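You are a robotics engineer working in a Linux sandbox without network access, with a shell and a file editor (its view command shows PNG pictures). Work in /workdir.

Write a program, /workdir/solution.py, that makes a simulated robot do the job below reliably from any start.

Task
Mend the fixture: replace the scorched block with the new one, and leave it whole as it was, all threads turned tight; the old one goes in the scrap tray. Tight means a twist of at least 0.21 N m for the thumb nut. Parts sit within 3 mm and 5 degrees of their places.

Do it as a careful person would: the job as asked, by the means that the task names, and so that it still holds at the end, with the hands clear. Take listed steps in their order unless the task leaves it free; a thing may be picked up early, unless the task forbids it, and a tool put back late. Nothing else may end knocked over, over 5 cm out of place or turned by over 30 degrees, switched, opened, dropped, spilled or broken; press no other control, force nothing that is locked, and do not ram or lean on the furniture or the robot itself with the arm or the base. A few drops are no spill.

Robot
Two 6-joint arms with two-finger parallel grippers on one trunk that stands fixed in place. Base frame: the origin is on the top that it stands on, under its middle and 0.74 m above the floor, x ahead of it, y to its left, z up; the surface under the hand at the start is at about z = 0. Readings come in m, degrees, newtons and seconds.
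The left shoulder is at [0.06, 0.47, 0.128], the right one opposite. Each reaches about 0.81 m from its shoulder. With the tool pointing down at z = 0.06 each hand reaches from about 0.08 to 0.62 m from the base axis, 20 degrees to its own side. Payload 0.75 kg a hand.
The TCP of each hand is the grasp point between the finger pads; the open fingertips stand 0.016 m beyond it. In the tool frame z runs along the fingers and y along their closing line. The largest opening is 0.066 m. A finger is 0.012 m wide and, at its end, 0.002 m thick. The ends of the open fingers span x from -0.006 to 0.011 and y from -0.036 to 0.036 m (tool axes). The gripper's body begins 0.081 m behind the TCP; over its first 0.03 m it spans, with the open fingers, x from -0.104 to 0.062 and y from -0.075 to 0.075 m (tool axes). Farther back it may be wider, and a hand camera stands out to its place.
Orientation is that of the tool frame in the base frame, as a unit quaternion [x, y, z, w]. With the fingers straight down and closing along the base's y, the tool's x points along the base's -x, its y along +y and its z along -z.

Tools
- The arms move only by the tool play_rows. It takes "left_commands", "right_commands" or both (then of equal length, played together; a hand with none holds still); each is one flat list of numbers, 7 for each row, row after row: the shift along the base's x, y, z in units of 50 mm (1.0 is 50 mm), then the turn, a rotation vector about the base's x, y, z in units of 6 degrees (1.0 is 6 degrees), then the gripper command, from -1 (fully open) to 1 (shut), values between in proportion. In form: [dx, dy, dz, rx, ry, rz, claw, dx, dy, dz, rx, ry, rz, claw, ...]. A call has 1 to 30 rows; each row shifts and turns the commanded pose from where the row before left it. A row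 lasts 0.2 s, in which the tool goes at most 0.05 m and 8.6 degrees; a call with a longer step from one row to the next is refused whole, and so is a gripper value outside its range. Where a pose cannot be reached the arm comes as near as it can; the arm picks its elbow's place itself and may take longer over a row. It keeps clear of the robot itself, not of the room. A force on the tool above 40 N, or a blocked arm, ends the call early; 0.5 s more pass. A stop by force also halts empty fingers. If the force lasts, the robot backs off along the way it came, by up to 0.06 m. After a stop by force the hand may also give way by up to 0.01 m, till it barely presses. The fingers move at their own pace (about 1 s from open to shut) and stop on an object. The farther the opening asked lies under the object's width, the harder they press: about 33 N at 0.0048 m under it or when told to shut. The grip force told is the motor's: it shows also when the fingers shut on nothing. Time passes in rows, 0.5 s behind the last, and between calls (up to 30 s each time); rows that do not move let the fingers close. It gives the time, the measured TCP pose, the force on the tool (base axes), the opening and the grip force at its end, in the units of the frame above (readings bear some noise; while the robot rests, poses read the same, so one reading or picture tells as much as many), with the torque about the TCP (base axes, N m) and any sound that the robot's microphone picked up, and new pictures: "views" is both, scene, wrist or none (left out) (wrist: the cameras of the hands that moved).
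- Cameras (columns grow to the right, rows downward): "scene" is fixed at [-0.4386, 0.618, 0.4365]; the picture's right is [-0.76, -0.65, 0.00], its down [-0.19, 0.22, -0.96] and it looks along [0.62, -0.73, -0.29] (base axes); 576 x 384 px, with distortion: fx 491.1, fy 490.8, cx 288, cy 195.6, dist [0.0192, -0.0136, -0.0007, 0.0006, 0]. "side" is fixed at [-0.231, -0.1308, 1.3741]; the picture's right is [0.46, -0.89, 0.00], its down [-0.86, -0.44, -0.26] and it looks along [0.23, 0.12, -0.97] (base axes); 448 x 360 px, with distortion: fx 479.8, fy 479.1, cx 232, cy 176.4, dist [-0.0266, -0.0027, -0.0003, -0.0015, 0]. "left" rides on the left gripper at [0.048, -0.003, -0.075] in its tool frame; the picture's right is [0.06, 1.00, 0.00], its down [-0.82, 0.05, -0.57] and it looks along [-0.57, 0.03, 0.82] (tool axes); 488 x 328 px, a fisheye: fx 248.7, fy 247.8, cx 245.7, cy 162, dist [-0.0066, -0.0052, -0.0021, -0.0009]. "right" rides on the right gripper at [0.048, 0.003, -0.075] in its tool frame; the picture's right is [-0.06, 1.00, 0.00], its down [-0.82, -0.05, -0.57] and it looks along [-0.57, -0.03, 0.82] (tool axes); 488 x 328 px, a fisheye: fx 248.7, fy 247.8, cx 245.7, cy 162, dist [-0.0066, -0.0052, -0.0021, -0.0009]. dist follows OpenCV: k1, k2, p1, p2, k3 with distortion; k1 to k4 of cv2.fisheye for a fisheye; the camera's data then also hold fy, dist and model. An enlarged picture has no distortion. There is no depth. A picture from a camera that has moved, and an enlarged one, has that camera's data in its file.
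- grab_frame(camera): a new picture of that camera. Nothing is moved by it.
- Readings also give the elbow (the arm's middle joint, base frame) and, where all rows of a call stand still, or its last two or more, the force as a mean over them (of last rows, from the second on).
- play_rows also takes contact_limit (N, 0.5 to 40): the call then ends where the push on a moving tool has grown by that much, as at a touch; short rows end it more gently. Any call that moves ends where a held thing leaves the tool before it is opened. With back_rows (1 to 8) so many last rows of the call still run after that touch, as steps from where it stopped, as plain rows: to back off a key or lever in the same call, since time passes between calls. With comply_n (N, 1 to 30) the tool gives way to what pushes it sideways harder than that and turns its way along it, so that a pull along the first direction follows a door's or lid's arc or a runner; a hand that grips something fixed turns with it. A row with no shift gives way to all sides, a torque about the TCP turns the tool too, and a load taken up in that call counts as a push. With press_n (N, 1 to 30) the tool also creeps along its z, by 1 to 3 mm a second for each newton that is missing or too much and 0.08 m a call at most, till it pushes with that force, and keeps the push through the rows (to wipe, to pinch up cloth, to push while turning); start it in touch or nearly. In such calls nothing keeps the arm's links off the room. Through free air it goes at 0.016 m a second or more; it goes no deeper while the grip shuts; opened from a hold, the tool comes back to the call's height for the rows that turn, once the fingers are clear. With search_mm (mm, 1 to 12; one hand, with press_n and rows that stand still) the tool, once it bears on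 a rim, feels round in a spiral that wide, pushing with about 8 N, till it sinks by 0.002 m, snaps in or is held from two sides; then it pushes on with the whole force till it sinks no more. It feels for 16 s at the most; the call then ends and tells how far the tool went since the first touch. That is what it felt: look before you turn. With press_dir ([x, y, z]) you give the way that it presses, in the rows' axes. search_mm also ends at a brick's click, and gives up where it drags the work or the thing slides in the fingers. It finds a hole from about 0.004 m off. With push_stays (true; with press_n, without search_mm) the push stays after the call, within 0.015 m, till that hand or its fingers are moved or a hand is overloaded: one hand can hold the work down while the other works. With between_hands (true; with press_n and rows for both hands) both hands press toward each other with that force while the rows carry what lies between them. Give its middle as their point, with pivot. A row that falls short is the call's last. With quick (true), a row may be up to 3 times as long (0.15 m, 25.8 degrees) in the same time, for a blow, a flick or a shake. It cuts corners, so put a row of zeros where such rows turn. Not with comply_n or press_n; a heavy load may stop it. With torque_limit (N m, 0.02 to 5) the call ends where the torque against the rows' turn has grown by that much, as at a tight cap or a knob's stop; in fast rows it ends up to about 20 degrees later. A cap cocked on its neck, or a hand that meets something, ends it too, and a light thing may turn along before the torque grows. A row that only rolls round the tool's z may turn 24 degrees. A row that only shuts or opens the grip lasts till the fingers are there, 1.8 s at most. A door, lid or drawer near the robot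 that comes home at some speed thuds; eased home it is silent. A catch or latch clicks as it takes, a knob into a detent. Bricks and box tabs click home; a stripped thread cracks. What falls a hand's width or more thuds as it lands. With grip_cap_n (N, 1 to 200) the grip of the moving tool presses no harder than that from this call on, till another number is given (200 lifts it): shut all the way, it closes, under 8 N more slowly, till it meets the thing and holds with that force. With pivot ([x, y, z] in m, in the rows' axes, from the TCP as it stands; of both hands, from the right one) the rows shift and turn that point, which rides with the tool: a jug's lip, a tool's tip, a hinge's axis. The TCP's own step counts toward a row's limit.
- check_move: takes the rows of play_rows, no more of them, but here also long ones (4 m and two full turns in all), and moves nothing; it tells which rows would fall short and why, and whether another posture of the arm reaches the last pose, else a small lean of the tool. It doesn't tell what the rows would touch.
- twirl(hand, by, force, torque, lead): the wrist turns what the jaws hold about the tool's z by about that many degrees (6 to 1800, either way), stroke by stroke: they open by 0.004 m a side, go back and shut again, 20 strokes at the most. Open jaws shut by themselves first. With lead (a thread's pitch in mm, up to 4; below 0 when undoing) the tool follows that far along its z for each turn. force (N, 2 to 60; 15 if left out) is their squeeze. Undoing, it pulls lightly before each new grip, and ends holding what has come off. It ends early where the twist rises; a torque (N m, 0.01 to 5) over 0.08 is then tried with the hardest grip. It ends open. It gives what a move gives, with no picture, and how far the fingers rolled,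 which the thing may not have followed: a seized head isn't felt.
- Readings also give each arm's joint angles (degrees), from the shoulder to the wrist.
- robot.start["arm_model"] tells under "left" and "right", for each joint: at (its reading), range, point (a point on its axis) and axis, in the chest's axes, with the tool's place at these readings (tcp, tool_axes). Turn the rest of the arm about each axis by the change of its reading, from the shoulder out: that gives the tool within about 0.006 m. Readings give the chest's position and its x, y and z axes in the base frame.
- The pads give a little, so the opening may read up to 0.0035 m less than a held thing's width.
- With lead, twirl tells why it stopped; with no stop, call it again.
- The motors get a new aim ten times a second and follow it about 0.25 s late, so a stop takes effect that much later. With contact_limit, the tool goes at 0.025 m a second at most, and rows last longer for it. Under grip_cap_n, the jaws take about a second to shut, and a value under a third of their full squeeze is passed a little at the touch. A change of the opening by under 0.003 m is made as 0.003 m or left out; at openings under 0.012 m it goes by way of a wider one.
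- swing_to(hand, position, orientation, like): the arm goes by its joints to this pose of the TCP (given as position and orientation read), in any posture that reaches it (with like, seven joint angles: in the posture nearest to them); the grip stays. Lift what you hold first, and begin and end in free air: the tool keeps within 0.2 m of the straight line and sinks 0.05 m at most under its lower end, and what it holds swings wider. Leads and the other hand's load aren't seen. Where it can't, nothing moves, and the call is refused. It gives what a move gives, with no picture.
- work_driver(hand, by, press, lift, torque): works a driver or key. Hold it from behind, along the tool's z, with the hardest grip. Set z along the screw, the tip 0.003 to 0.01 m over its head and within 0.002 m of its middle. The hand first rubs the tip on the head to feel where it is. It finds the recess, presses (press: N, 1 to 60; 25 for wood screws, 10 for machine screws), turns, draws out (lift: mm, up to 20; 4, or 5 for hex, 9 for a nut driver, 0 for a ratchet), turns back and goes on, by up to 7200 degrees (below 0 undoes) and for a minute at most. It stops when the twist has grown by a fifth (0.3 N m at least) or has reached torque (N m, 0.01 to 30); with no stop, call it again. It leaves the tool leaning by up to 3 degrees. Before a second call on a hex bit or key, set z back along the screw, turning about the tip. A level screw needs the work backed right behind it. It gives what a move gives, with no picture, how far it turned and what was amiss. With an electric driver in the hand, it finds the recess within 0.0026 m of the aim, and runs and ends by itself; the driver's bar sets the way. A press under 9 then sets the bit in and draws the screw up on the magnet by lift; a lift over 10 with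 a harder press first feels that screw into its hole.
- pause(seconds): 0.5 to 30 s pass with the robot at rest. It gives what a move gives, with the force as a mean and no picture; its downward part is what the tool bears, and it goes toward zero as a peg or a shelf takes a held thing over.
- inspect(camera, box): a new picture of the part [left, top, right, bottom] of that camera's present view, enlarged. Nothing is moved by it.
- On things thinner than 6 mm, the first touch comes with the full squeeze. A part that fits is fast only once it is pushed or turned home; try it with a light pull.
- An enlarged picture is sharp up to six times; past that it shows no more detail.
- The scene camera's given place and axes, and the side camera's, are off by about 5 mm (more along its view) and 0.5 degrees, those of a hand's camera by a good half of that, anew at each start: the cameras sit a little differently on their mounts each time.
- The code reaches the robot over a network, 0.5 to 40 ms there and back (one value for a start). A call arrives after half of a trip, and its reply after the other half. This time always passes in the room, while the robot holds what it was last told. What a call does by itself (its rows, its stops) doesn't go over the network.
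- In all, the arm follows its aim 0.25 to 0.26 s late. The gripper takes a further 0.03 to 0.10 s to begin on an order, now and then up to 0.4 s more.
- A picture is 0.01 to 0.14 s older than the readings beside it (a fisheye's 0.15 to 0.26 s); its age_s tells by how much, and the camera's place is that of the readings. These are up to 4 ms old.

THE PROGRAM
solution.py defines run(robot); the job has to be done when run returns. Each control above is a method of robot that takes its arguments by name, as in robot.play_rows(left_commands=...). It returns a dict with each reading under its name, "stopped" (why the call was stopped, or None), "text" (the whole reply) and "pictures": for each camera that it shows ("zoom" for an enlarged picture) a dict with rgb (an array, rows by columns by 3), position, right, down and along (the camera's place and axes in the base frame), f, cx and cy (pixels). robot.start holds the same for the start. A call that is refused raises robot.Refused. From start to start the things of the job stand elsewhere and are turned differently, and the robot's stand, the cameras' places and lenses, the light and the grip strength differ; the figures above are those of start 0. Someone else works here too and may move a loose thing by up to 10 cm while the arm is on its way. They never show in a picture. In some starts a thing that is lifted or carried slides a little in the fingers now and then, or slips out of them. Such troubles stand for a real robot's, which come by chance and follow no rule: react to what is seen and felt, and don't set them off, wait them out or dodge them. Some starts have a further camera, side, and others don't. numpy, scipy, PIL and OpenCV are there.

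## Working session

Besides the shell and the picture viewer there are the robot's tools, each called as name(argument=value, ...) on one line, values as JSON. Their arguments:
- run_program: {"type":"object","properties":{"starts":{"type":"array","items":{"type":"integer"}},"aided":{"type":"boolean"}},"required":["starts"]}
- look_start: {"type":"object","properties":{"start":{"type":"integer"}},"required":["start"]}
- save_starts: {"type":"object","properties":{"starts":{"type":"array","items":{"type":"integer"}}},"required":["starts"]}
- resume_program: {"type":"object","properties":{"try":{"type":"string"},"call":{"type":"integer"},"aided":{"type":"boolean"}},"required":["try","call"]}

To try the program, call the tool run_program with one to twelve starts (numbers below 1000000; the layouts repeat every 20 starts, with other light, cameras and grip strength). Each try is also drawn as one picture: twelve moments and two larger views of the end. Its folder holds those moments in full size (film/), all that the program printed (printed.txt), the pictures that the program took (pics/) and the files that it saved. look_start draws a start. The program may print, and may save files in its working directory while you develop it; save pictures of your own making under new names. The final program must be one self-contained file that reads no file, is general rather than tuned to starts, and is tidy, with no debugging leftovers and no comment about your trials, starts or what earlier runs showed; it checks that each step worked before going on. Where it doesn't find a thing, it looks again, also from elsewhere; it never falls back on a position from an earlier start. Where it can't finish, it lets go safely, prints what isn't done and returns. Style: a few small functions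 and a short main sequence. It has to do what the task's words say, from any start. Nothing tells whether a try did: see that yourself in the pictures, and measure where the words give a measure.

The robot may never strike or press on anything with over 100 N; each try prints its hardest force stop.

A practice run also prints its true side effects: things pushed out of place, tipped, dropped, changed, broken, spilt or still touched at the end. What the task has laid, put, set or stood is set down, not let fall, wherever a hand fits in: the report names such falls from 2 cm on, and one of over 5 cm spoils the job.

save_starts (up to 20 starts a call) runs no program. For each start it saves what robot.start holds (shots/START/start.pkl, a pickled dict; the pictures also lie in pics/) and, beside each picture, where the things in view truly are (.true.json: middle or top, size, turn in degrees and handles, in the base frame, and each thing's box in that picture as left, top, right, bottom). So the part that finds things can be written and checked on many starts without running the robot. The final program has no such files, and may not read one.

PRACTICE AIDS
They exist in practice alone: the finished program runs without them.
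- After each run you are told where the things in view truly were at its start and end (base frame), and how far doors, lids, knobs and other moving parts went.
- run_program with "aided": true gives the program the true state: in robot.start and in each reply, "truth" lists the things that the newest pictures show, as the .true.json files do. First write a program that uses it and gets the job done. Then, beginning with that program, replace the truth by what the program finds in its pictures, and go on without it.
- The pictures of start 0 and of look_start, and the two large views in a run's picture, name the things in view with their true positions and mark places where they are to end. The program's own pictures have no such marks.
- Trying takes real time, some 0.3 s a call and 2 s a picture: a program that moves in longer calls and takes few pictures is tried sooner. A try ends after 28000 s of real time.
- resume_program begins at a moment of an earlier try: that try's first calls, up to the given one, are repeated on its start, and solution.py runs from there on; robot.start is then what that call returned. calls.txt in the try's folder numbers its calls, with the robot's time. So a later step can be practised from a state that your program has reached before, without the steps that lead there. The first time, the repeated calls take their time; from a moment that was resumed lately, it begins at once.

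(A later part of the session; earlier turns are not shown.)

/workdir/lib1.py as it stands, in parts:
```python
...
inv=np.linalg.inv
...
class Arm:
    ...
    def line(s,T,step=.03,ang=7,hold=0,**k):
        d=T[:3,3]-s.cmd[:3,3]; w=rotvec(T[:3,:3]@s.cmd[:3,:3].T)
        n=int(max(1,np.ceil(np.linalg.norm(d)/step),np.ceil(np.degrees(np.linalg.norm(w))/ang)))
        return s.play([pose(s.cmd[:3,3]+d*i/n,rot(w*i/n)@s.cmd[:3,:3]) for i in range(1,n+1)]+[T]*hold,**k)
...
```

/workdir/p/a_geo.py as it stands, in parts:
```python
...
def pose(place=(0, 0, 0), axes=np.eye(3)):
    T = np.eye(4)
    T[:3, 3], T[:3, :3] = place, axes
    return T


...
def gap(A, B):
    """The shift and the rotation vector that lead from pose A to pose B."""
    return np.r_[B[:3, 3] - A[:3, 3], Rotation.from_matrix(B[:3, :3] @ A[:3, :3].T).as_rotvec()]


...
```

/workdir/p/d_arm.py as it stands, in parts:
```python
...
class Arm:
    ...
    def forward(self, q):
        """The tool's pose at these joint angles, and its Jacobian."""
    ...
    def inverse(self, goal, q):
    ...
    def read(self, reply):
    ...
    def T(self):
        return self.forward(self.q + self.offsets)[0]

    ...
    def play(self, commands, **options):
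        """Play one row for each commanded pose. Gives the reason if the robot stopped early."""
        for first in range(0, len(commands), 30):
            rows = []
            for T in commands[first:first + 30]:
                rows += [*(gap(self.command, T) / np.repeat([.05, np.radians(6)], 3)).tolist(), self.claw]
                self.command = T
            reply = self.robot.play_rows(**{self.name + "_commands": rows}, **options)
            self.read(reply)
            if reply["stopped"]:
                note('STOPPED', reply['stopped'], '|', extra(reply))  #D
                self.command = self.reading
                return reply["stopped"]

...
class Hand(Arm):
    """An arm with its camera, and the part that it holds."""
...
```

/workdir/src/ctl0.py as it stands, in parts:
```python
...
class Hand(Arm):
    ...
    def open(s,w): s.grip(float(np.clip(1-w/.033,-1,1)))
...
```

View /workdir/tmp/m.png

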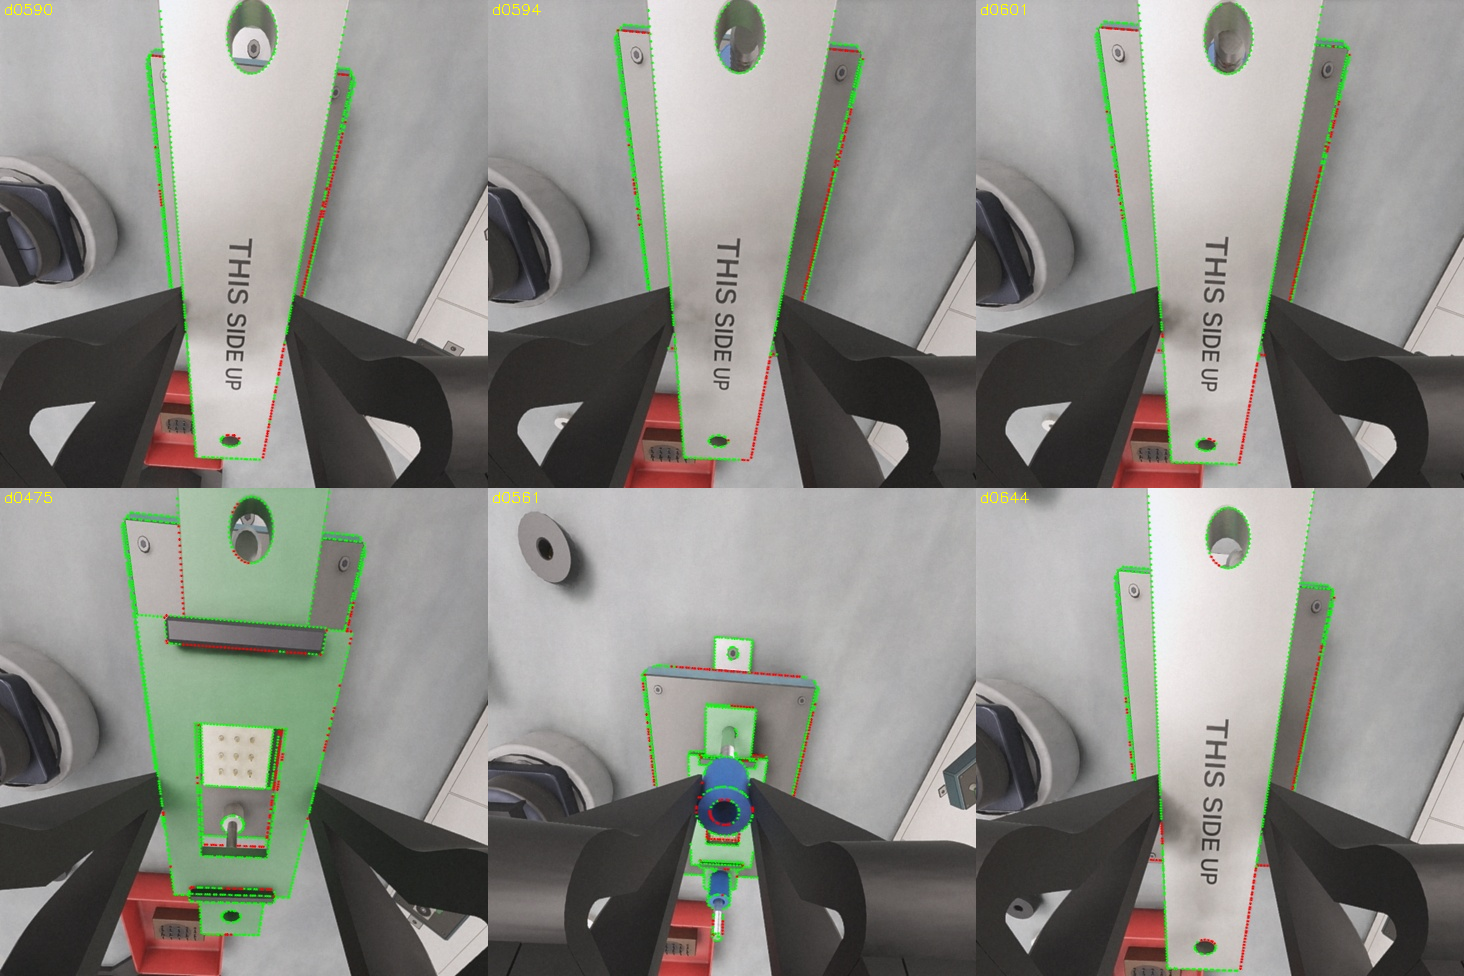

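```bash
cd /workdir && cat > t7.py <<'E'
import pickle,numpy as np,sys,types
exec(''.join(open('p/'+f).read() for f in ('a_geo.py','b_model.py','c_vis.py','d_arm.py','e_job.py')))
np.set_printoptions(precision=2,suppress=True,linewidth=200)
st,log=pickle.load(open('runs/009_start0/log.pkl','rb'))
for n,k,o in log:
    if n=='inspect':
        print({a:b for a,b in o.items() if a!='pictures'}); print({a:b for a,b in o['pictures']['zoom'].items() if a!='rgb'}); break
for n,k,o in log:
    if n=='play_rows':
        print(o['text']); break
R=types.SimpleNamespace(start=st)
H={h:Hand(R,h,[]) for h in ('left','right')}
last={}
for n,k,o in log:
    if n=='glide': last[k['hand']]=k
    if n=='inspect': age=o['pictures']['zoom'].get('age_s')
    if n=='show' and k['D'] is not None:
        h=H[k['hand']]; T=inv(k['D'])@k['T']; off=h.inverse(T,k['q'])-k['q']
        Tr=h.forward(k['q'])[0]
        print(k['n'],k['hand'][0],(k['held'] or '')[:6].ljust(6),(T[:3,3]*1e3).round(0),'way',(last[k['hand']]['way'][:3]*1e3).round(0),'off',np.degrees(off),'d',((T-Tr)[:3,3]*1e3).round(1),age)
E
python3 t7.py
```

```text
{'stopped': None, 'text': '1.16 times; it has an f, cx and cy of its own', '1.16 times; it has an f, cx and cy of its own': '', 'truth': [{'name': 'new block', 'centre': [0.186, 0.297, 0.016], 'size': [0.07, 0.046, 0.031], 'yaw': 119.0, 'tilt': 0, 'foot_top_z': [0.0, 0.031]}, {'name': 'nest plate', 'centre': [0.17, 0.01, 0.073], 'size': [0.168, 0.056, 0.013], 'yaw': -90.0, 'tilt': 0, 'foot_top_z': [0.067, 0.08]}, {'name': 'pressure bridge', 'centre': [0.17, 0.01, 0.099], 'size': [0.168, 0.036, 0.036], 'yaw': -90.0, 'tilt': 0, 'foot_top_z': [0.081, 0.117]}, {'name': 'spacer sleeve', 'centre': [0.17, 0.078, 0.09], 'size': [0.02, 0.019, 0.03], 'yaw': -90.0, 'tilt': 0, 'foot_top_z':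 [0.075, 0.105]}, {'name': 'thrust collar', 'centre': [0.17, 0.078, 0.121], 'size': [0.025, 0.024, 0.009], 'yaw': -90.0, 'tilt': 0, 'foot_top_z': [0.117, 0.126]}, {'name': 'spacer sleeve', 'centre': [0.17, -0.058, 0.09], 'size': [0.02, 0.019, 0.03], 'yaw': -90.0, 'tilt': 0, 'foot_top_z': [0.075, 0.105]}, {'name': 'thrust collar', 'centre': [0.17, -0.058, 0.121], 'size': [0.025, 0.024, 0.009], 'yaw': -90.0, 'tilt': 0, 'foot_top_z': [0.117, 0.126]}, {'name': 'thumb nut', 'centre': [0.17, 0.078, 0.134], 'size': [0.032, 0.03, 0.017], 'yaw': -90.0, 'tilt': 0, 'foot_top_z': [0.126, 0.143]}, {'name': 'thumb nut', 'centre': [0.17, -0.058, 0.134], 'size': [0.032, 0.03, 0.017], 'yaw': -90.0, 'tilt': 0, 'foot_top_z': [0.126, 0.143]}, {'name': 'scorched block', 'centre': [0.17, 0.01, 0.06], 'size': [0.07, 0.046, 0.031], 'yaw': -90.0, 'tilt': 0, 'foot_top_z': [0.045, 0.076]}, {'name': 'scrap bin', 'top': [0.103, -0.264, 0.004], 'size': [0.164, 0.119], 'yaw': -92.0}, {'name': 'leaflet', 'centre': [0.473, -0.043, 0.133], 'size': [0.42, 0.193, 0.265], 'yaw': -90.0, 'tilt': 0, 'foot_top_z': [0.0, 0.265]}, {'name': 'scrap tray', 'centre': [0.103, -0.264, 0.023], 'size': [0.17, 0.125, 0.045], 'yaw': -92.0, 'tilt': 0, 'foot_top_z': [0.0, 0.045]}]}
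{'position': array([0.17, 0.4 , 0.38]), 'right': array([ 1.  ,  0.06, -0.01]), 'down': array([ 0.06, -0.81,  0.58]), 'along': array([ 0.02, -0.58, -0.81]), 'f': 289.7, 'cx': 247.7, 'cy': 215.5, 'age_s': 0.174}
t: 3.8
left_position: [0.1701, 0.3506, 0.3068]
left_orientation: [0.708, 0.706, -0.007, -0.002]
left_force: [2.0, -2.4, 2.3]
left_torque: [-0.12, -0.11, 0.01]
left_gripper_width: 0.0661
left_gripper_force: 0.1
left_joint angles: [46.2, -34.5, 0.0, 105.5, 0.9, 109.2, -43.6]
left_elbow: [-0.0231, 0.557, 0.409]
right_position: [0.2758, -0.0838, 0.2937]
right_orientation: [-0.003, 1.0, -0.006, -0.003]
right_force: [0.5, -1.2, -0.2]
right_torque: [0.03, -0.04, -0.02]
right_gripper_width: 0.0661
right_gripper_force: 0.1
right_joint angles: [60.8, 21.5, 0.0, 47.4, 0.1, 112.0, 60.4]
right_elbow: [0.1409, -0.3259, 0.3851]
left joints allow a turn about the tool's z of: [130.0, -220.0]
chest position: [0.0, 0.0001, 0.128]
chest axes: [[1.0, 0.0, 0.0], [0.0, 1.0, 0.0], [0.0, 0.0, 1.0]]
16 l        [157.  85. 174.] way [  -3. -268. -125.] off [ 1.   -1.86  2.2  -0.84 -2.38 -1.51] d [-4.5  1.4  1.5] 0.195
18 l        [163.  84. 174.] way [11. -2. -2.] off [ 1.34 -1.9   2.2  -0.76 -2.55 -1.44] d [-7.   0.   1.8] 0.171
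21 l        [170.  84. 148.] way [ 2. -0. -4.] off [ 0.93 -1.69  1.96 -0.69 -2.25 -1.61] d [-4.5  0.6  1.8] 0.17
97 r        [170. -54. 187.] way [  -2.  299. -128.] off [-0.14  0.78 -1.36 -0.97  2.33 -0.83] d [ 3.8 -3.2  1.1] 0.228
99 r        [170. -52. 183.] way [ -2.   1. -15.] off [-0.35  0.85 -2.83 -1.07  3.29 -0.93] d [ 6.2 -1.1  8.2] 0.225
105 r        [164. -55. 142.] way [ 1.  0. -3.] off [-0.15  0.78 -1.45 -0.97  2.28 -0.84] d [ 4.  -2.2  1.6] 0.232
188 r        [167. -55. 175.] way [218. 114.   1.] off [-0.17  0.55 -0.87 -0.91  1.85 -0.8 ] d [ 3.5 -3.6  0.1] 0.241
190 r        [168. -53. 169.] way [  1.   2. -15.] off [-1.18  0.25 -2.28 -0.16  3.19 -1.84] d [ 8.7 -3.6  9.9] 0.247
196 r        [160. -52. 132.] way [ 3. -0. -5.] off [-0.2   0.56 -1.17 -0.86  2.06 -1.16] d [ 3.9 -2.6  1.6] 0.244
226 l        [170.  84. 175.] way [  -4. -263. -125.] off [ 0.89 -1.7   1.94 -0.74 -2.13 -1.62] d [-4.2  1.1  1.8] 0.196
228 l        [167.  80. 166.] way [ -1.  -1. -15.] off [ 0.55 -1.92  1.39 -0.44 -1.74 -2.04] d [-2.6  0.5  6.4] 0.192
230 l        [165.  84. 132.] way [  1.   3. -31.] off [ 0.94 -1.78  2.03 -0.69 -2.46 -1.54] d [-4.5  0.3  2.1] 0.185
258 l        [165.  14. 189.] way [  91. -234.    9.] off [ 0.98 -2.17  3.04 -0.85 -2.92 -1.45] d [-5.5  1.1  1.9] 0.181
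260 l        [169.  14. 146.] way [  3.   1. -44.] off [ 0.97 -1.85  2.5  -0.78 -2.69 -1.49] d [-5.4  0.1  2.2] 0.193
262 l        [167.  13. 119.] way [ -1.   2. -26.] off [ 1.03 -1.3   1.6  -0.82 -1.87 -1.45] d [-5.6 -0.9  2.4] 0.182
291 l        [171.  83. 183.] way [221. -94.  -1.] off [ 0.87 -1.8   2.19 -0.76 -2.47 -1.49] d [-3.9  0.9  1.2] 0.184
293 l        [168.  82. 132.] way [ -2.  -0. -53.] off [ 0.91 -1.69  1.96 -0.7  -2.43 -1.77] d [-4.2  0.   2. ] 0.177
295 l        [167.  83. 105.] way [  0.   2. -27.] off [ 0.98 -1.55  1.93 -0.72 -2.38 -1.55] d [-4.7  0.1  1.3] 0.179
324 r        [168. -55. 186.] way [  -7.  295. -114.] off [-0.18  0.63 -1.01 -0.98  2.06 -0.99] d [ 3.9 -3.8  0.4] 0.249
326 r        [168. -52. 130.] way [ -0.   2. -56.] off [-0.31  0.69 -1.42 -0.9   2.33 -0.83] d [ 4.8 -2.7  1.9] 0.225
328 r        [166. -53. 104.] way [ -0.  -1. -25.] off [-0.06  0.74 -1.4  -0.99  2.25 -0.9 ] d [ 3.3 -1.8  1.3] 0.255
356 l        [167.  17. 169.] way [  -6. -333. -127.] off [ 0.92 -1.93  2.68 -0.7  -2.69 -1.46] d [-5.4  0.8  1.7] 0.193
358 l        [166.  14. 109.] way [  1.  -2. -60.] off [ 0.96 -1.79  2.5  -0.63 -2.82 -1.42] d [-5.9 -0.1  1.9] 0.179
360 l        [167.  14.  84.] way [  2.   2. -25.] off [ 0.93 -1.57  2.19 -0.6  -2.59 -1.62] d [-5.7 -0.6  1.8] 0.195
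392 r        [122.   4. 182.] way [ -58.  351. -116.] off [-0.19  0.85 -1.6  -1.11  2.45 -0.88] d [ 5.1 -3.   1.2] 0.236
394 r        [167.  15.  95.] way [ 46.  12. -85.] off [-0.09  0.78 -1.79 -0.97  2.52 -0.91] d [ 3.7 -1.8  2.3] 0.249
398 r        [168.  15.  69.] way [-0.  2.  3.] off [ 0.07  1.19 -2.24 -1.25  2.87 -0.74] d [ 3.4 -0.9  0.9] 0.247
443 l new bl [114.  27. 172.] way [ -69. -271.   -1.] off [ 1.12 -1.94  2.62 -0.92 -2.7  -1.27] d [-5.8  1.5  1.6] 0.193
445 l new bl [168.  14.  87.] way [ 54. -11. -81.] off [ 0.98 -1.78  2.42 -0.66 -2.72 -1.6 ] d [-5.9 -0.1  2.5] 0.185
447 l new bl [167.  15.  81.] way [ 0.  2. -5.] off [ 1.08 -1.76  2.29 -0.94 -2.66 -1.37] d [-5.8 -0.5  3. ] 0.178
458 l        [168.  16.  93.] way [ 0.  0. 25.] off [ 0.98 -1.85  2.66 -0.76 -2.99 -1.52] d [-5.7  0.2  1.7] 0.187
471 l plate  [160.  12. 159.] way [ 147. -261.    2.] off [ 1.1  -2.04  2.8  -0.93 -2.68 -1.29] d [-6.1  1.1  2.2] 0.192
473 l plate  [165.  13. 161.] way [ 8.  3. 10.] off [ 1.63 -1.43  2.57 -1.39 -2.61 -1.01] d [-8.6 -0.6 -1.7] 0.168
475 l plate  [168.  15. 162.] way [3. 2. 0.] off [ 1.28 -1.67  2.17 -1.06 -2.23 -1.25] d [-6.9 -0.2  2.4] 0.171
480 l plate  [169.  16. 159.] way [-0.  0.  4.] off [ 1.14 -2.11  3.1  -1.08 -3.16 -1.36] d [-5.9  0.7  1.1] 0.179
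501 l        [167.  17. 109.] way [ 0.  0. 25.] off [ 0.83 -1.96  2.83 -0.37 -3.17 -1.75] d [-5.7  0.2  1.5] 0.177
518 r sleeve [172. -54. 184.] way [211. 240.  -2.] off [ 0.02  1.04 -1.73 -1.12  2.64 -0.7 ] d [ 3.2 -2.5  1.1] 0.235
520 r sleeve [172. -51. 179.] way [-4.  0.  1.] off [-0.45  1.81 -2.68 -0.7   3.58 -1.04] d [ 5.6 -1.8  0.2] 0.228
522 r sleeve [170. -52. 177.] way [-5. -2. -2.] off [-0.53  1.5  -2.88 -0.72  3.69 -1.05] d [ 6.3 -1.6  3.6] 0.247
543 r        [167. -52. 130.] way [ 0.  0. 25.] off [-0.2   0.85 -1.42 -0.85  2.23 -1.19] d [ 3.9 -2.   0.6] 0.229
557 l sleeve [171.  85. 184.] way [  -0. -127.    3.] off [ 0.88 -2.21  2.81 -0.75 -2.89 -1.5 ] d [-4.4  2.3  0.9] 0.178
559 l sleeve [170.  82. 184.] way [-3. -1. -0.] off [ 0.73 -2.12  2.59 -0.64 -2.84 -1.75] d [-3.5  1.6  1.4] 0.194
561 l sleeve [168.  82. 178.] way [-2.  2. -8.] off [ 0.97 -2.19  2.42 -0.81 -2.81 -1.37] d [-4.4  0.9  2.8] 0.167
577 l        [168.  84. 129.] way [ 0.  0. 25.] off [ 0.97 -1.75  2.15 -0.75 -2.56 -1.5 ] d [-4.5  0.4  1.4] 0.183
590 l bridge [172.  22. 191.] way [ 220. -162.    3.] off [ 0.04 -4.12  5.71  0.27 -5.14 -2.25] d [-2.7  5.5  3.5] 0.185
592 l bridge [168.  14. 166.] way [ -4.  -5. -25.] off [ 0.03 -3.82  5.18  0.39 -4.82 -2.24] d [-2.7  4.3  4.4] 0.168
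594 l bridge [168.  15. 159.] way [-1.  2. -8.] off [ 0.11 -3.58  4.63  0.48 -4.23 -2.07] d [-3.6  4.2  5.2] 0.194
601 l bridge [168.  16. 156.] way [-0. -0.  1.] off [ 0.16 -3.55  4.79  0.3  -4.64 -2.22] d [-3.3  3.6  4.1] 0.171
613 l bridge [169.  16. 155.] way [-2. -1.  2.] off [ 0.04 -3.53  4.89  0.27 -4.83 -2.13] d [-2.   3.2  3.4] 0.167
622 l bridge [166.  14. 155.] way [1. 2. 3.] off [ 0.12 -2.95  3.99  0.32 -4.35 -1.77] d [-2.3  0.8  3.1] 0.177
637 l bridge [168.  18. 156.] way [-2.  2.  3.] off [-0.02 -3.09  4.52  0.39 -4.56 -1.99] d [-1.6  2.   1.4] 0.185
644 l bridge [167.  17. 156.] way [1. 2. 5.] off [ 0.17 -3.04  4.91  0.46 -4.78 -1.88] d [-3.4  1.9 -0.9] 0.196
```

```bash
cd /workdir && cat ba1.py | head -80; cat > t8.py <<'E'
import pickle,numpy as np,sys,types
from scipy.optimize import least_squares
exec(''.join(open('p/'+f).read() for f in ('a_geo.py','b_model.py','c_vis.py','d_arm.py','e_job.py')))
np.set_printoptions(precision=2,suppress=True,linewidth=200)
for run in sys.argv[1:]:
  st,log=pickle.load(open(f'runs/{run}/log.pkl','rb'))
  R=types.SimpleNamespace(start=st)
  for name in ('left','right'):
    h=Hand(R,name,[]); obs=[]
    for n,k,o in log:
        if n=='glide' and k['hand']==name: last=k
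        if n=='show' and k['D'] is not None and k['hand']==name:
            obs.append((k['n'],k['held'],k['q'],inv(k['D'])@k['T'],last['effort']))
    def pred(x,q): return pose(x[6:9])@h.forward(q+x[:6])[0]
    sc=np.r_[[.0004]*3,np.radians([.15]*3)]
    def res(x): return np.concatenate([gap(pred(x,q),T)/sc for _,_,q,T,_ in obs]+[x/np.r_[[.04]*6,.01,.01,.002]])
    r=least_squares(res,np.zeros(9),x_scale=.01); r=least_squares(res,r.x,loss='cauchy',x_scale=.01,f_scale=1.5)
    print(run,name,np.degrees(r.x[:6]),r.x[6:]*1e3)
    for n,held,q,T,e in obs:
        g=gap(pred(r.x,q),T); print('  ',n,(held or '')[:6].ljust(6),(T[:3,3]*1e3).round(0),(g[:3]*1e3).round(1),np.degrees(g[3:]),e.round(0))
E
python3 t8.py 009_start0
```

```text
from ov import *
import json
views=pickle.load(open('tmp/views.pkl','rb'))
st,log=pickle.load(open('runs/006_start18/log.pkl','rb'))
WB={h:np.median(views[n]['pic']['rgb'][:250].reshape(-1,3),0) for h,n in (('left',5),('right',6))}
print(WB)
def geo(view,scene,spacing=3):
    Ms=[];I=[]
    for a,(solids,T) in enumerate(scene[:-2]):
        m=np.vstack([b.marks for b in solids]); w=m[:,:12].reshape(-1,4,3)@T[:3,:3].T; w[:,0]+=T[:3,3]; Ms.append(w)
        I.append(np.c_[np.full(len(m),a),np.concatenate([np.full(len(b.marks),i) for i,b in enumerate(solids)]),m[:,12:]])
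    X,step,n1,n2=np.concatenate(Ms).transpose(1,0,2); I=np.vstack(I)
    eye=view.T[:3,3]; f1,f2=((eye-X)*n1).sum(1)>0,((eye-X)*n2).sum(1)>0
    uv=view.project(X); t=view.project(X+step)-uv
    ok=((f1!=f2)|(f1&((n1*n2).sum(1)<.6)))&view.inside(uv)
    k=np.flatnonzero(np.diff(np.cumsum(ok*np.linalg.norm(t,axis=1))//spacing,prepend=0))
    X,uv,n,I=X[k],uv[k],unit(t[k])[:,::-1]*[1,-1],I[k]
    d,c=cast(scene,eye,view.rays(np.vstack([uv,uv+1.8*n,uv-1.8*n,uv+.1*n,uv-.1*n]))); c=c.reshape(5,-1,3); jump=c[3]-c[4]
    clean=np.abs(c[1]-c[3]).sum(1)+np.abs(c[2]-c[4]).sum(1)<.4*np.abs(jump).sum(1)
    ok=(d[:len(X)]>np.linalg.norm(X-eye,axis=1)-.3*MM)&(np.linalg.norm(jump,axis=1)>3)&clean
    return X[ok],n[ok],jump[ok],I[ok]
def anyedge(view,uv,n,jump,reach):
    s=np.arange(-reach-1,reach+1.1,.5); t=n[:,::-1]*[1,-1]
    prof=sum(sample(view.img,(uv+k*t)[:,None]+s[:,None]*n[:,None]) for k in (-1.5,-.5,.5,1.5))/4
    d=prof[:,3:]-prof[:,:-3]; ch=jump-jump.mean(1,keepdims=True); col=np.linalg.norm(ch,axis=1)>20
    g=np.where(col[:,None],2*(d*unit(ch)[:,None]).sum(2),np.linalg.norm(d,axis=2)); s=(s[3:]+s[:-3])/2
    peak=(g[:,1:-1]>=g[:,2:])&(g[:,1:-1]>g[:,:-2])
    k=(peak*np.minimum(g[:,1:-1],60)*np.exp(-1.*(s[1:-1]/reach)**2)).argmax(1)
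    r=np.arange(len(k)); a,b,c=g[r,k],g[r,k+1],g[r,k+2]
    return s[k+1]+.25*np.clip((a-c)/(a-2*b+c-1e-6),-1,1),(peak[r,k]&(b>10))*np.minimum(b/40,1)
import lib1
def mods(P):
    M=models(P)
    for S in M.values():
        for i,b in enumerate(S):
            if np.isnan(b.colour[0]): b.colour=np.full(3,170.+5*i)
    return M
P=dict(PAR)
FIX='bz dz sx sy sr sz brx bry wy nx blx bly kt px py pinr lx ly lr lt hr blb scr'.split()
free=[k for k in P if k not in FIX]
use=[n for n in views if n not in (5,6,69,95,161,188,210,237,262,284,307)]
for n in use:
    k=views[n]; k['parts']=[(a,T) for a,T in k['parts'] if T[2,3]>.03 or a=='base']; k['d']=np.zeros((len(k['parts']),6))
    k['T0']=[T for a,T in k['parts']]
    for i,(a,T) in enumerate(k['parts']):
        for kind,y,z in SEATS:
            S=pose([.27,.01+y*MM,z*MM])
            if kind==a and np.linalg.norm((S-T)[:3,3])<.004: k['T0'][i]=S
M0=mods(P); dC={}
for f in free:
    M1=mods({**P,f:P[f]+.01}); dC[f]={a:[(b1.corners-b0.corners)/.01 for b0,b1 in zip(M0[a],M1[a])] for a in M0}
DC={a:[np.stack([dC[f][a][i] for f in free],-1) for i in range(len(M0[a]))] for a in M0}
for it,reach in enumerate((5,4,3,3,2,2,2)):
    M=mods(P); HH=np.eye(len(free))/1.**2; gg=np.array([PAR[f]-P[f] for f in free])/1.**2; keep=[]; tot=[]
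    for n in use:
        k=views[n]; v=View(k['pic'],k['cam']); v.img*=(WB[k['hand']].mean()/WB[k['hand']]).astype('f4')
        Ts=[nudge(d,T[:3,3])@T for d,T in zip(k['d'],k['T0'])]
        sc=[(M[a],T) for (a,_),T in zip(k['parts'],Ts)]+fingers(v.T@inv(k.setdefault('mnt',inv(k['tool'])@k['cam'])),k['w'])
        k['sc']=sc
        X,nn,jump,I=geo(v,sc); uv,J=motion(v,X,v.T[:3,3]); off,w0=anyedge(v,uv,nn,jump,reach)
        Ac=np.einsum('ni,nik->nk',nn,J); g3=Ac[:,:3]; m=len(Ts)
        A=np.zeros((len(X),6+6*m)); A[:,:6]=Ac; B=np.zeros((len(X),len(free))); sig=[.01]*3+[.05]*3
        for a,T in enumerate(Ts):
            s=I[:,0]==a; kind=k['parts'][a][0]
            A[s,6+6*a:12+6*a]=np.c_[g3[s],np.cross(X[s]-T[:3,3],g3[s])]
            seated=k['T0'][a] is not k['parts'][a][1]
            sig+=[1e-7]*6 if kind=='base' else [4e-4,4e-4,2e-5 if n<20 else 6e-5,1e-4,1e-4,3e-3] if seated else [2e-3]*3+[5e-3]*3
        for j,(a,b,ia,ib,f) in enumerate(I):
            D=DC[k['parts'][int(a)][0]][int(b)]; B[j]=g3[j]@(D[int(ia)]*(1-f)+D[int(ib)]*f)
        sig=np.array(sig); pr=np.r_[np.zeros(6),k['d'].ravel()]; step=np.zeros(len(sig))
        for tol in np.geomspace(reach,reach/3,4):
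            w=w0/(1+((off-A@step)/tol)**2)**2; H=A.T@(A*w[:,None])+np.diag(sig**-2); g=A.T@(w*off)-pr/sig**2; step=np.linalg.solve(H,g)
        C=A.T@(B*w[:,None]); K=np.linalg.solve(H,C); HH+=B.T@(B*w[:,None])-C.T@K; gg+=B.T@(w*off)-C.T@step
        keep.append((n,step,K)); tot.append(np.mean((np.abs(off-A@step)<.5)[w0>0]))
    dp=np.linalg.solve(HH,gg)
    for f,d in zip(free,dp): P[f]+=d
    for n,step,K in keep:
        s=step-K@dp; k=views[n]; k['cam']=inv(nudge(s[:6],k['cam'][:3,3]))@k['cam']; k['d']+=s[6:].reshape(-1,6)
    print(it,np.mean(tot),{f:round(float(P[f]),2) for f in free},flush=True)
print({f:round(float(s),2) for f,s in zip(free,np.sqrt(np.diag(inv(HH))))})
009_start0 left [ 0.91 -0.41 -0.41 -0.74 -1.28 -1.54] [-2.26  7.59 -3.3 ]
   16        [157.  85. 174.] [-0.1  0.4 -0.1] [ 0.08 -0.08 -0.06] [ 1.  1. -1. -1. -1.  1.]
   18        [163.  84. 174.] [-2.6 -0.9  0.2] [-0.13 -0.06 -0.33] [-1.  1. -1. -1.  1. -1.]
   21        [170.  84. 148.] [-0.2  0.   0.2] [ 0.1   0.07 -0.07] [-0.  1. -1. -1. -0.  1.]
   226        [170.  84. 175.] [0.1 0.1 0.1] [ 0.2   0.05 -0.02] [ 1.  1. -1. -1. -1.  1.]
   228        [167.  80. 166.] [ 1.8 -0.3  4.8] [-0.26  0.23 -0.08] [ 1.  1.  1. -1. -1.  1.]
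   230        [165.  84. 132.] [-0.2 -0.1  0.6] [-0.12  0.02 -0.  ] [ 1.  1.  1. -1. -1.  1.]
   258        [165.  14. 189.] [ 0.4 -0.1 -0.3] [ 0.07 -0.1   0.02] [-1.  1. -1.  0.  1. -1.]
   260        [169.  14. 146.] [ 0.3 -0.5  0. ] [ 0.06 -0.03 -0.  ] [-1.  1.  1.  1. -1. -1.]
   262        [167.  13. 119.] [-0.  -1.2  0.3] [ 0.53  0.04 -0.05] [ 0.  1.  1. -1. -1. -1.]
   291        [171.  83. 183.] [ 0.5 -0.1 -0.5] [ 0.03 -0.02  0.1 ] [-1.  1. -1. -1.  1. -1.]
   293        [168.  82. 132.] [ 0.1 -0.3  0.4] [-0.07  0.02 -0.2 ] [ 1.  1.  1. -1. -1.  1.]
   295        [167.  83. 105.] [-0.4  0.1 -0.2] [ 0.1   0.04 -0.07] [ 0.  1.  1. -1. -1.  1.]
   356        [167.  17. 169.] [ 0.2 -0.2 -0.5] [0.14 0.08 0.07] [ 1.  1. -1.  0.  1.  1.]
   358        [166.  14. 109.] [-0.3 -0.2 -0.2] [-0.04  0.1   0.09] [-0.  1.  1.  0. -1. -1.]
   360        [167.  14.  84.] [-0.1 -0.4 -0.2] [ 0.1   0.16 -0.06] [-1.  1.  1. -0. -1. -1.]
   443 new bl [114.  27. 172.] [ 0.4  0.2 -0.5] [ 0.08 -0.17  0.01] [ 1.  1. -1. -1.  1. -1.]
   445 new bl [168.  14.  87.] [-0.4  0.1  0.4] [-0.    0.08 -0.12] [-1.  1.  1.  1. -1. -1.]
   447 new bl [167.  15.  81.] [-0.2 -0.2  0.9] [ 0.   -0.19 -0.07] [-1. -1.  1.  1. -1. -1.]
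   458        [168.  16.  93.] [-0.2  0.3 -0.4] [-0.07 -0.03 -0.07] [-0. -1. -1.  0.  1. -0.]
   471 plate  [160.  12. 159.] [-0.2  0.3  0. ] [ 0.22 -0.15 -0.  ] [-1.  1. -1. -1.  1. -1.]
   473 plate  [165.  13. 161.] [-2.9 -1.4 -3.8] [ 0.75 -0.5  -0.25] [-1. -1.  1.  1. -0. -1.]
   475 plate  [168.  15. 162.] [-1.2 -0.9  0.2] [ 0.42 -0.23 -0.11] [-1. -1.  1.  1. -1. -1.]
   480 plate  [169.  16. 159.] [-0.2 -0.  -1.1] [ 0.01 -0.34 -0.1 ] [ 0.  1. -1. -0.  1.  1.]
   501        [167.  17. 109.] [-0.2  0.2 -0.6] [-0.28  0.3  -0.06] [-0. -1. -1.  0.  1. -0.]
   557 sleeve [171.  85. 184.] [-0.   1.2 -0.8] [-0.18 -0.07  0.07] [ 1.  1. -1. -1.  1.  1.]
   559 sleeve [170.  82. 184.] [ 0.9  0.6 -0.2] [-0.29  0.02 -0.02] [ 1.  1. -1. -0.  1.  1.]
   561 sleeve [168.  82. 178.] [ 0.  -0.1  1.2] [-0.44 -0.2   0.1 ] [ 1. -1.  1.  0. -1. -1.]
   577        [168.  84. 129.] [-0.3  0.1 -0.1] [-0.05 -0.03 -0.02] [-0. -1. -1.  0.  1. -0.]
   590 bridge [172.  22. 191.] [3.  4.2 1.5] [-1.67  0.6   0.24] [-1.  1. -1.  1.  1. -1.]
   592 bridge [168.  14. 166.] [3.1 3.4 2.4] [-1.59  0.79  0.25] [ 1.  1.  1. -1. -1.  1.]
   594 bridge [168.  15. 159.] [2.1 3.4 3.2] [-1.33  0.94  0.35] [ 1. -1.  1. -1. -1. -1.]
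   601 bridge [168.  16. 156.] [2.5 2.8 2. ] [-1.49  0.72  0.13] [-0.  1. -1.  1.  1.  1.]
   613 bridge [169.  16. 155.] [3.7 2.4 1.5] [-1.56  0.7   0.29] [ 1.  1. -1.  1.  1.  1.]
   622 bridge [166.  14. 155.] [ 3.5 -0.   1.4] [-1.41  0.79  0.54] [-0. -1. -1. -1.  1. -1.]
   637 bridge [168.  18. 156.] [ 4.2  1.1 -0.1] [-1.24  0.93  0.44] [ 1. -1. -0. -0.  1.  0.]
   644 bridge [167.  17. 156.] [ 2.5  1.  -2.3] [-1.04  1.04  0.29] [-1.  0. -1.  0.  1. -1.]
009_start0 right [ 0.58 -0.66  0.31 -0.97  1.98 -0.13] [ 7.    5.67 -2.11]
   97        [170. -54. 187.] [-0.1 -0.6  0.1] [-0.11  0.02 -0.01] [ 1.  1. -1. -1. -1.  1.]
   99        [170. -52. 183.] [2.3 1.5 7.2] [ 0.29 -0.18 -0.11] [ 1.  1.  1. -1. -1.  1.]
   105        [164. -55. 142.] [-0.   0.2  0.5] [ 0.02  0.   -0.02] [-1.  1. -1.  0.  0. -1.]
   188        [167. -55. 175.] [-0.1 -0.9 -0.6] [ 0.15  0.02 -0.1 ] [-1.  1. -1. -1.  1. -1.]
   190        [168. -53. 169.] [ 4.8 -1.   8.9] [ 0.72  0.64 -0.12] [ 1.  1.  1. -1. -1.  1.]
   196        [160. -52. 132.] [-0.2 -0.2  0.5] [0.19 0.06 0.23] [-1.  1.  0. -1. -0. -1.]
   324        [168. -55. 186.] [ 0.  -1.1 -0.5] [-0.05 -0.    0.1 ] [ 1.  1. -1. -1. -1.  1.]
   326        [168. -52. 130.] [ 0.9 -0.4  0.8] [ 0.05  0.06 -0.2 ] [ 1.  1.  1. -1. -1. -1.]
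   328        [166. -53. 104.] [-0.6  0.2  0.1] [ 0.04 -0.02  0.13] [ 0.  1.  1. -1. -1.  1.]
   392        [122.   4. 182.] [ 0.6 -0.2 -0.4] [-0.08 -0.12 -0.01] [ 1.  1. -1. -1.  1.  1.]
   394        [167.  15.  95.] [ 0.1 -0.   0.4] [ 0.12 -0.02  0.12] [-1.  1.  1. -1. -1. -1.]
   398        [168.  15.  69.] [-0.2  0.7 -1. ] [-0.23 -0.22  0.18] [ 0.  0. -1.  0.  1. -1.]
   518 sleeve [172. -54. 184.] [-0.6  0.1 -0.1] [-0.34 -0.05  0.03] [-1.  1. -1.  1.  1. -1.]
   520 sleeve [172. -51. 179.] [ 1.7  0.8 -0.8] [-0.96  0.53 -0.13] [ 1. -1.  1. -1. -1.  1.]
   522 sleeve [170. -52. 177.] [2.4 1.  2.7] [-0.59  0.39 -0.22] [ 1. -1.  1. -1. -1.  1.]
   543        [167. -52. 130.] [ 0.1  0.3 -0.2] [-0.01  0.08  0.25] [ 0. -1. -1. -0.  1.  0.]
```

```bash
cd /workdir && cat > t9.py <<'E'
import pickle,numpy as np,sys,types
from scipy.optimize import least_squares
exec(''.join(open('p/'+f).read() for f in ('a_geo.py','b_model.py','c_vis.py','d_arm.py','e_job.py')))
np.set_printoptions(precision=2,suppress=True,linewidth=200)
ims=[]
for run in sys.argv[1:]:
  st,log=pickle.load(open(f'runs/{run}/log.pkl','rb'))
  R=types.SimpleNamespace(start=st)
  for name in ('left','right'):
    h=Hand(R,name,[]); rows=[]
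    for n,k,o in log:
        if n=='play_rows': F=o[name+'_force']; nr=len(k.get(name+'_commands',[]))//7
        if n=='glide' and k['hand']==name and k['learn']>0:
            q=k['goal']; T,J=h.forward(q); reach=norm((T[:3,3]-h.points[0])[:2])
            sag=np.radians([0,2.7*reach-.38,.4,0,0,0]); fr=np.radians([.1,.25+reach,.3,.13,.18,.15])
            cmd=q+k['bias']-sag+k['effort']*fr
            rows.append(np.r_[reach,T[2,3],np.degrees(k['q']-cmd),k['effort'],nr,np.degrees(q)])
    A=np.array(rows); print(run,name,len(A))
    im=np.full((300,1800,3),255,'u1')
    for j in range(6):
        for v in np.arange(-1,3.1,.5): cv2.line(im,(j*300,int(220-v*70)),(j*300+290,int(220-v*70)),(0,0,0) if v==0 else (220,220,220))
        for r in (.2,.3,.4,.5): cv2.line(im,(j*300+int((r-.1)*580),0),(j*300+int((r-.1)*580),300),(220,220,220))
        for a in A:
            e=a[8+j]; cv2.circle(im,(j*300+int((a[0]-.1)*580),int(220-a[2+j]*70)),2,(0,0,255) if e>.9 else (255,0,0) if e<-.9 else (0,180,0),-1 if a[14]>1 else 1)
    cv2.putText(im,run+name,(5,15),0,.5,(0,0,0)); ims.append(im)
cv2.imwrite('tmp/m.png',np.vstack(ims))
E
python3 t9.py 009_start0 009_start9 009_start1
```

```text
009_start0 left 174
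009_start0 right 105
009_start9 left 51
009_start9 right 40
009_start1 left 109
009_start1 right 72
```

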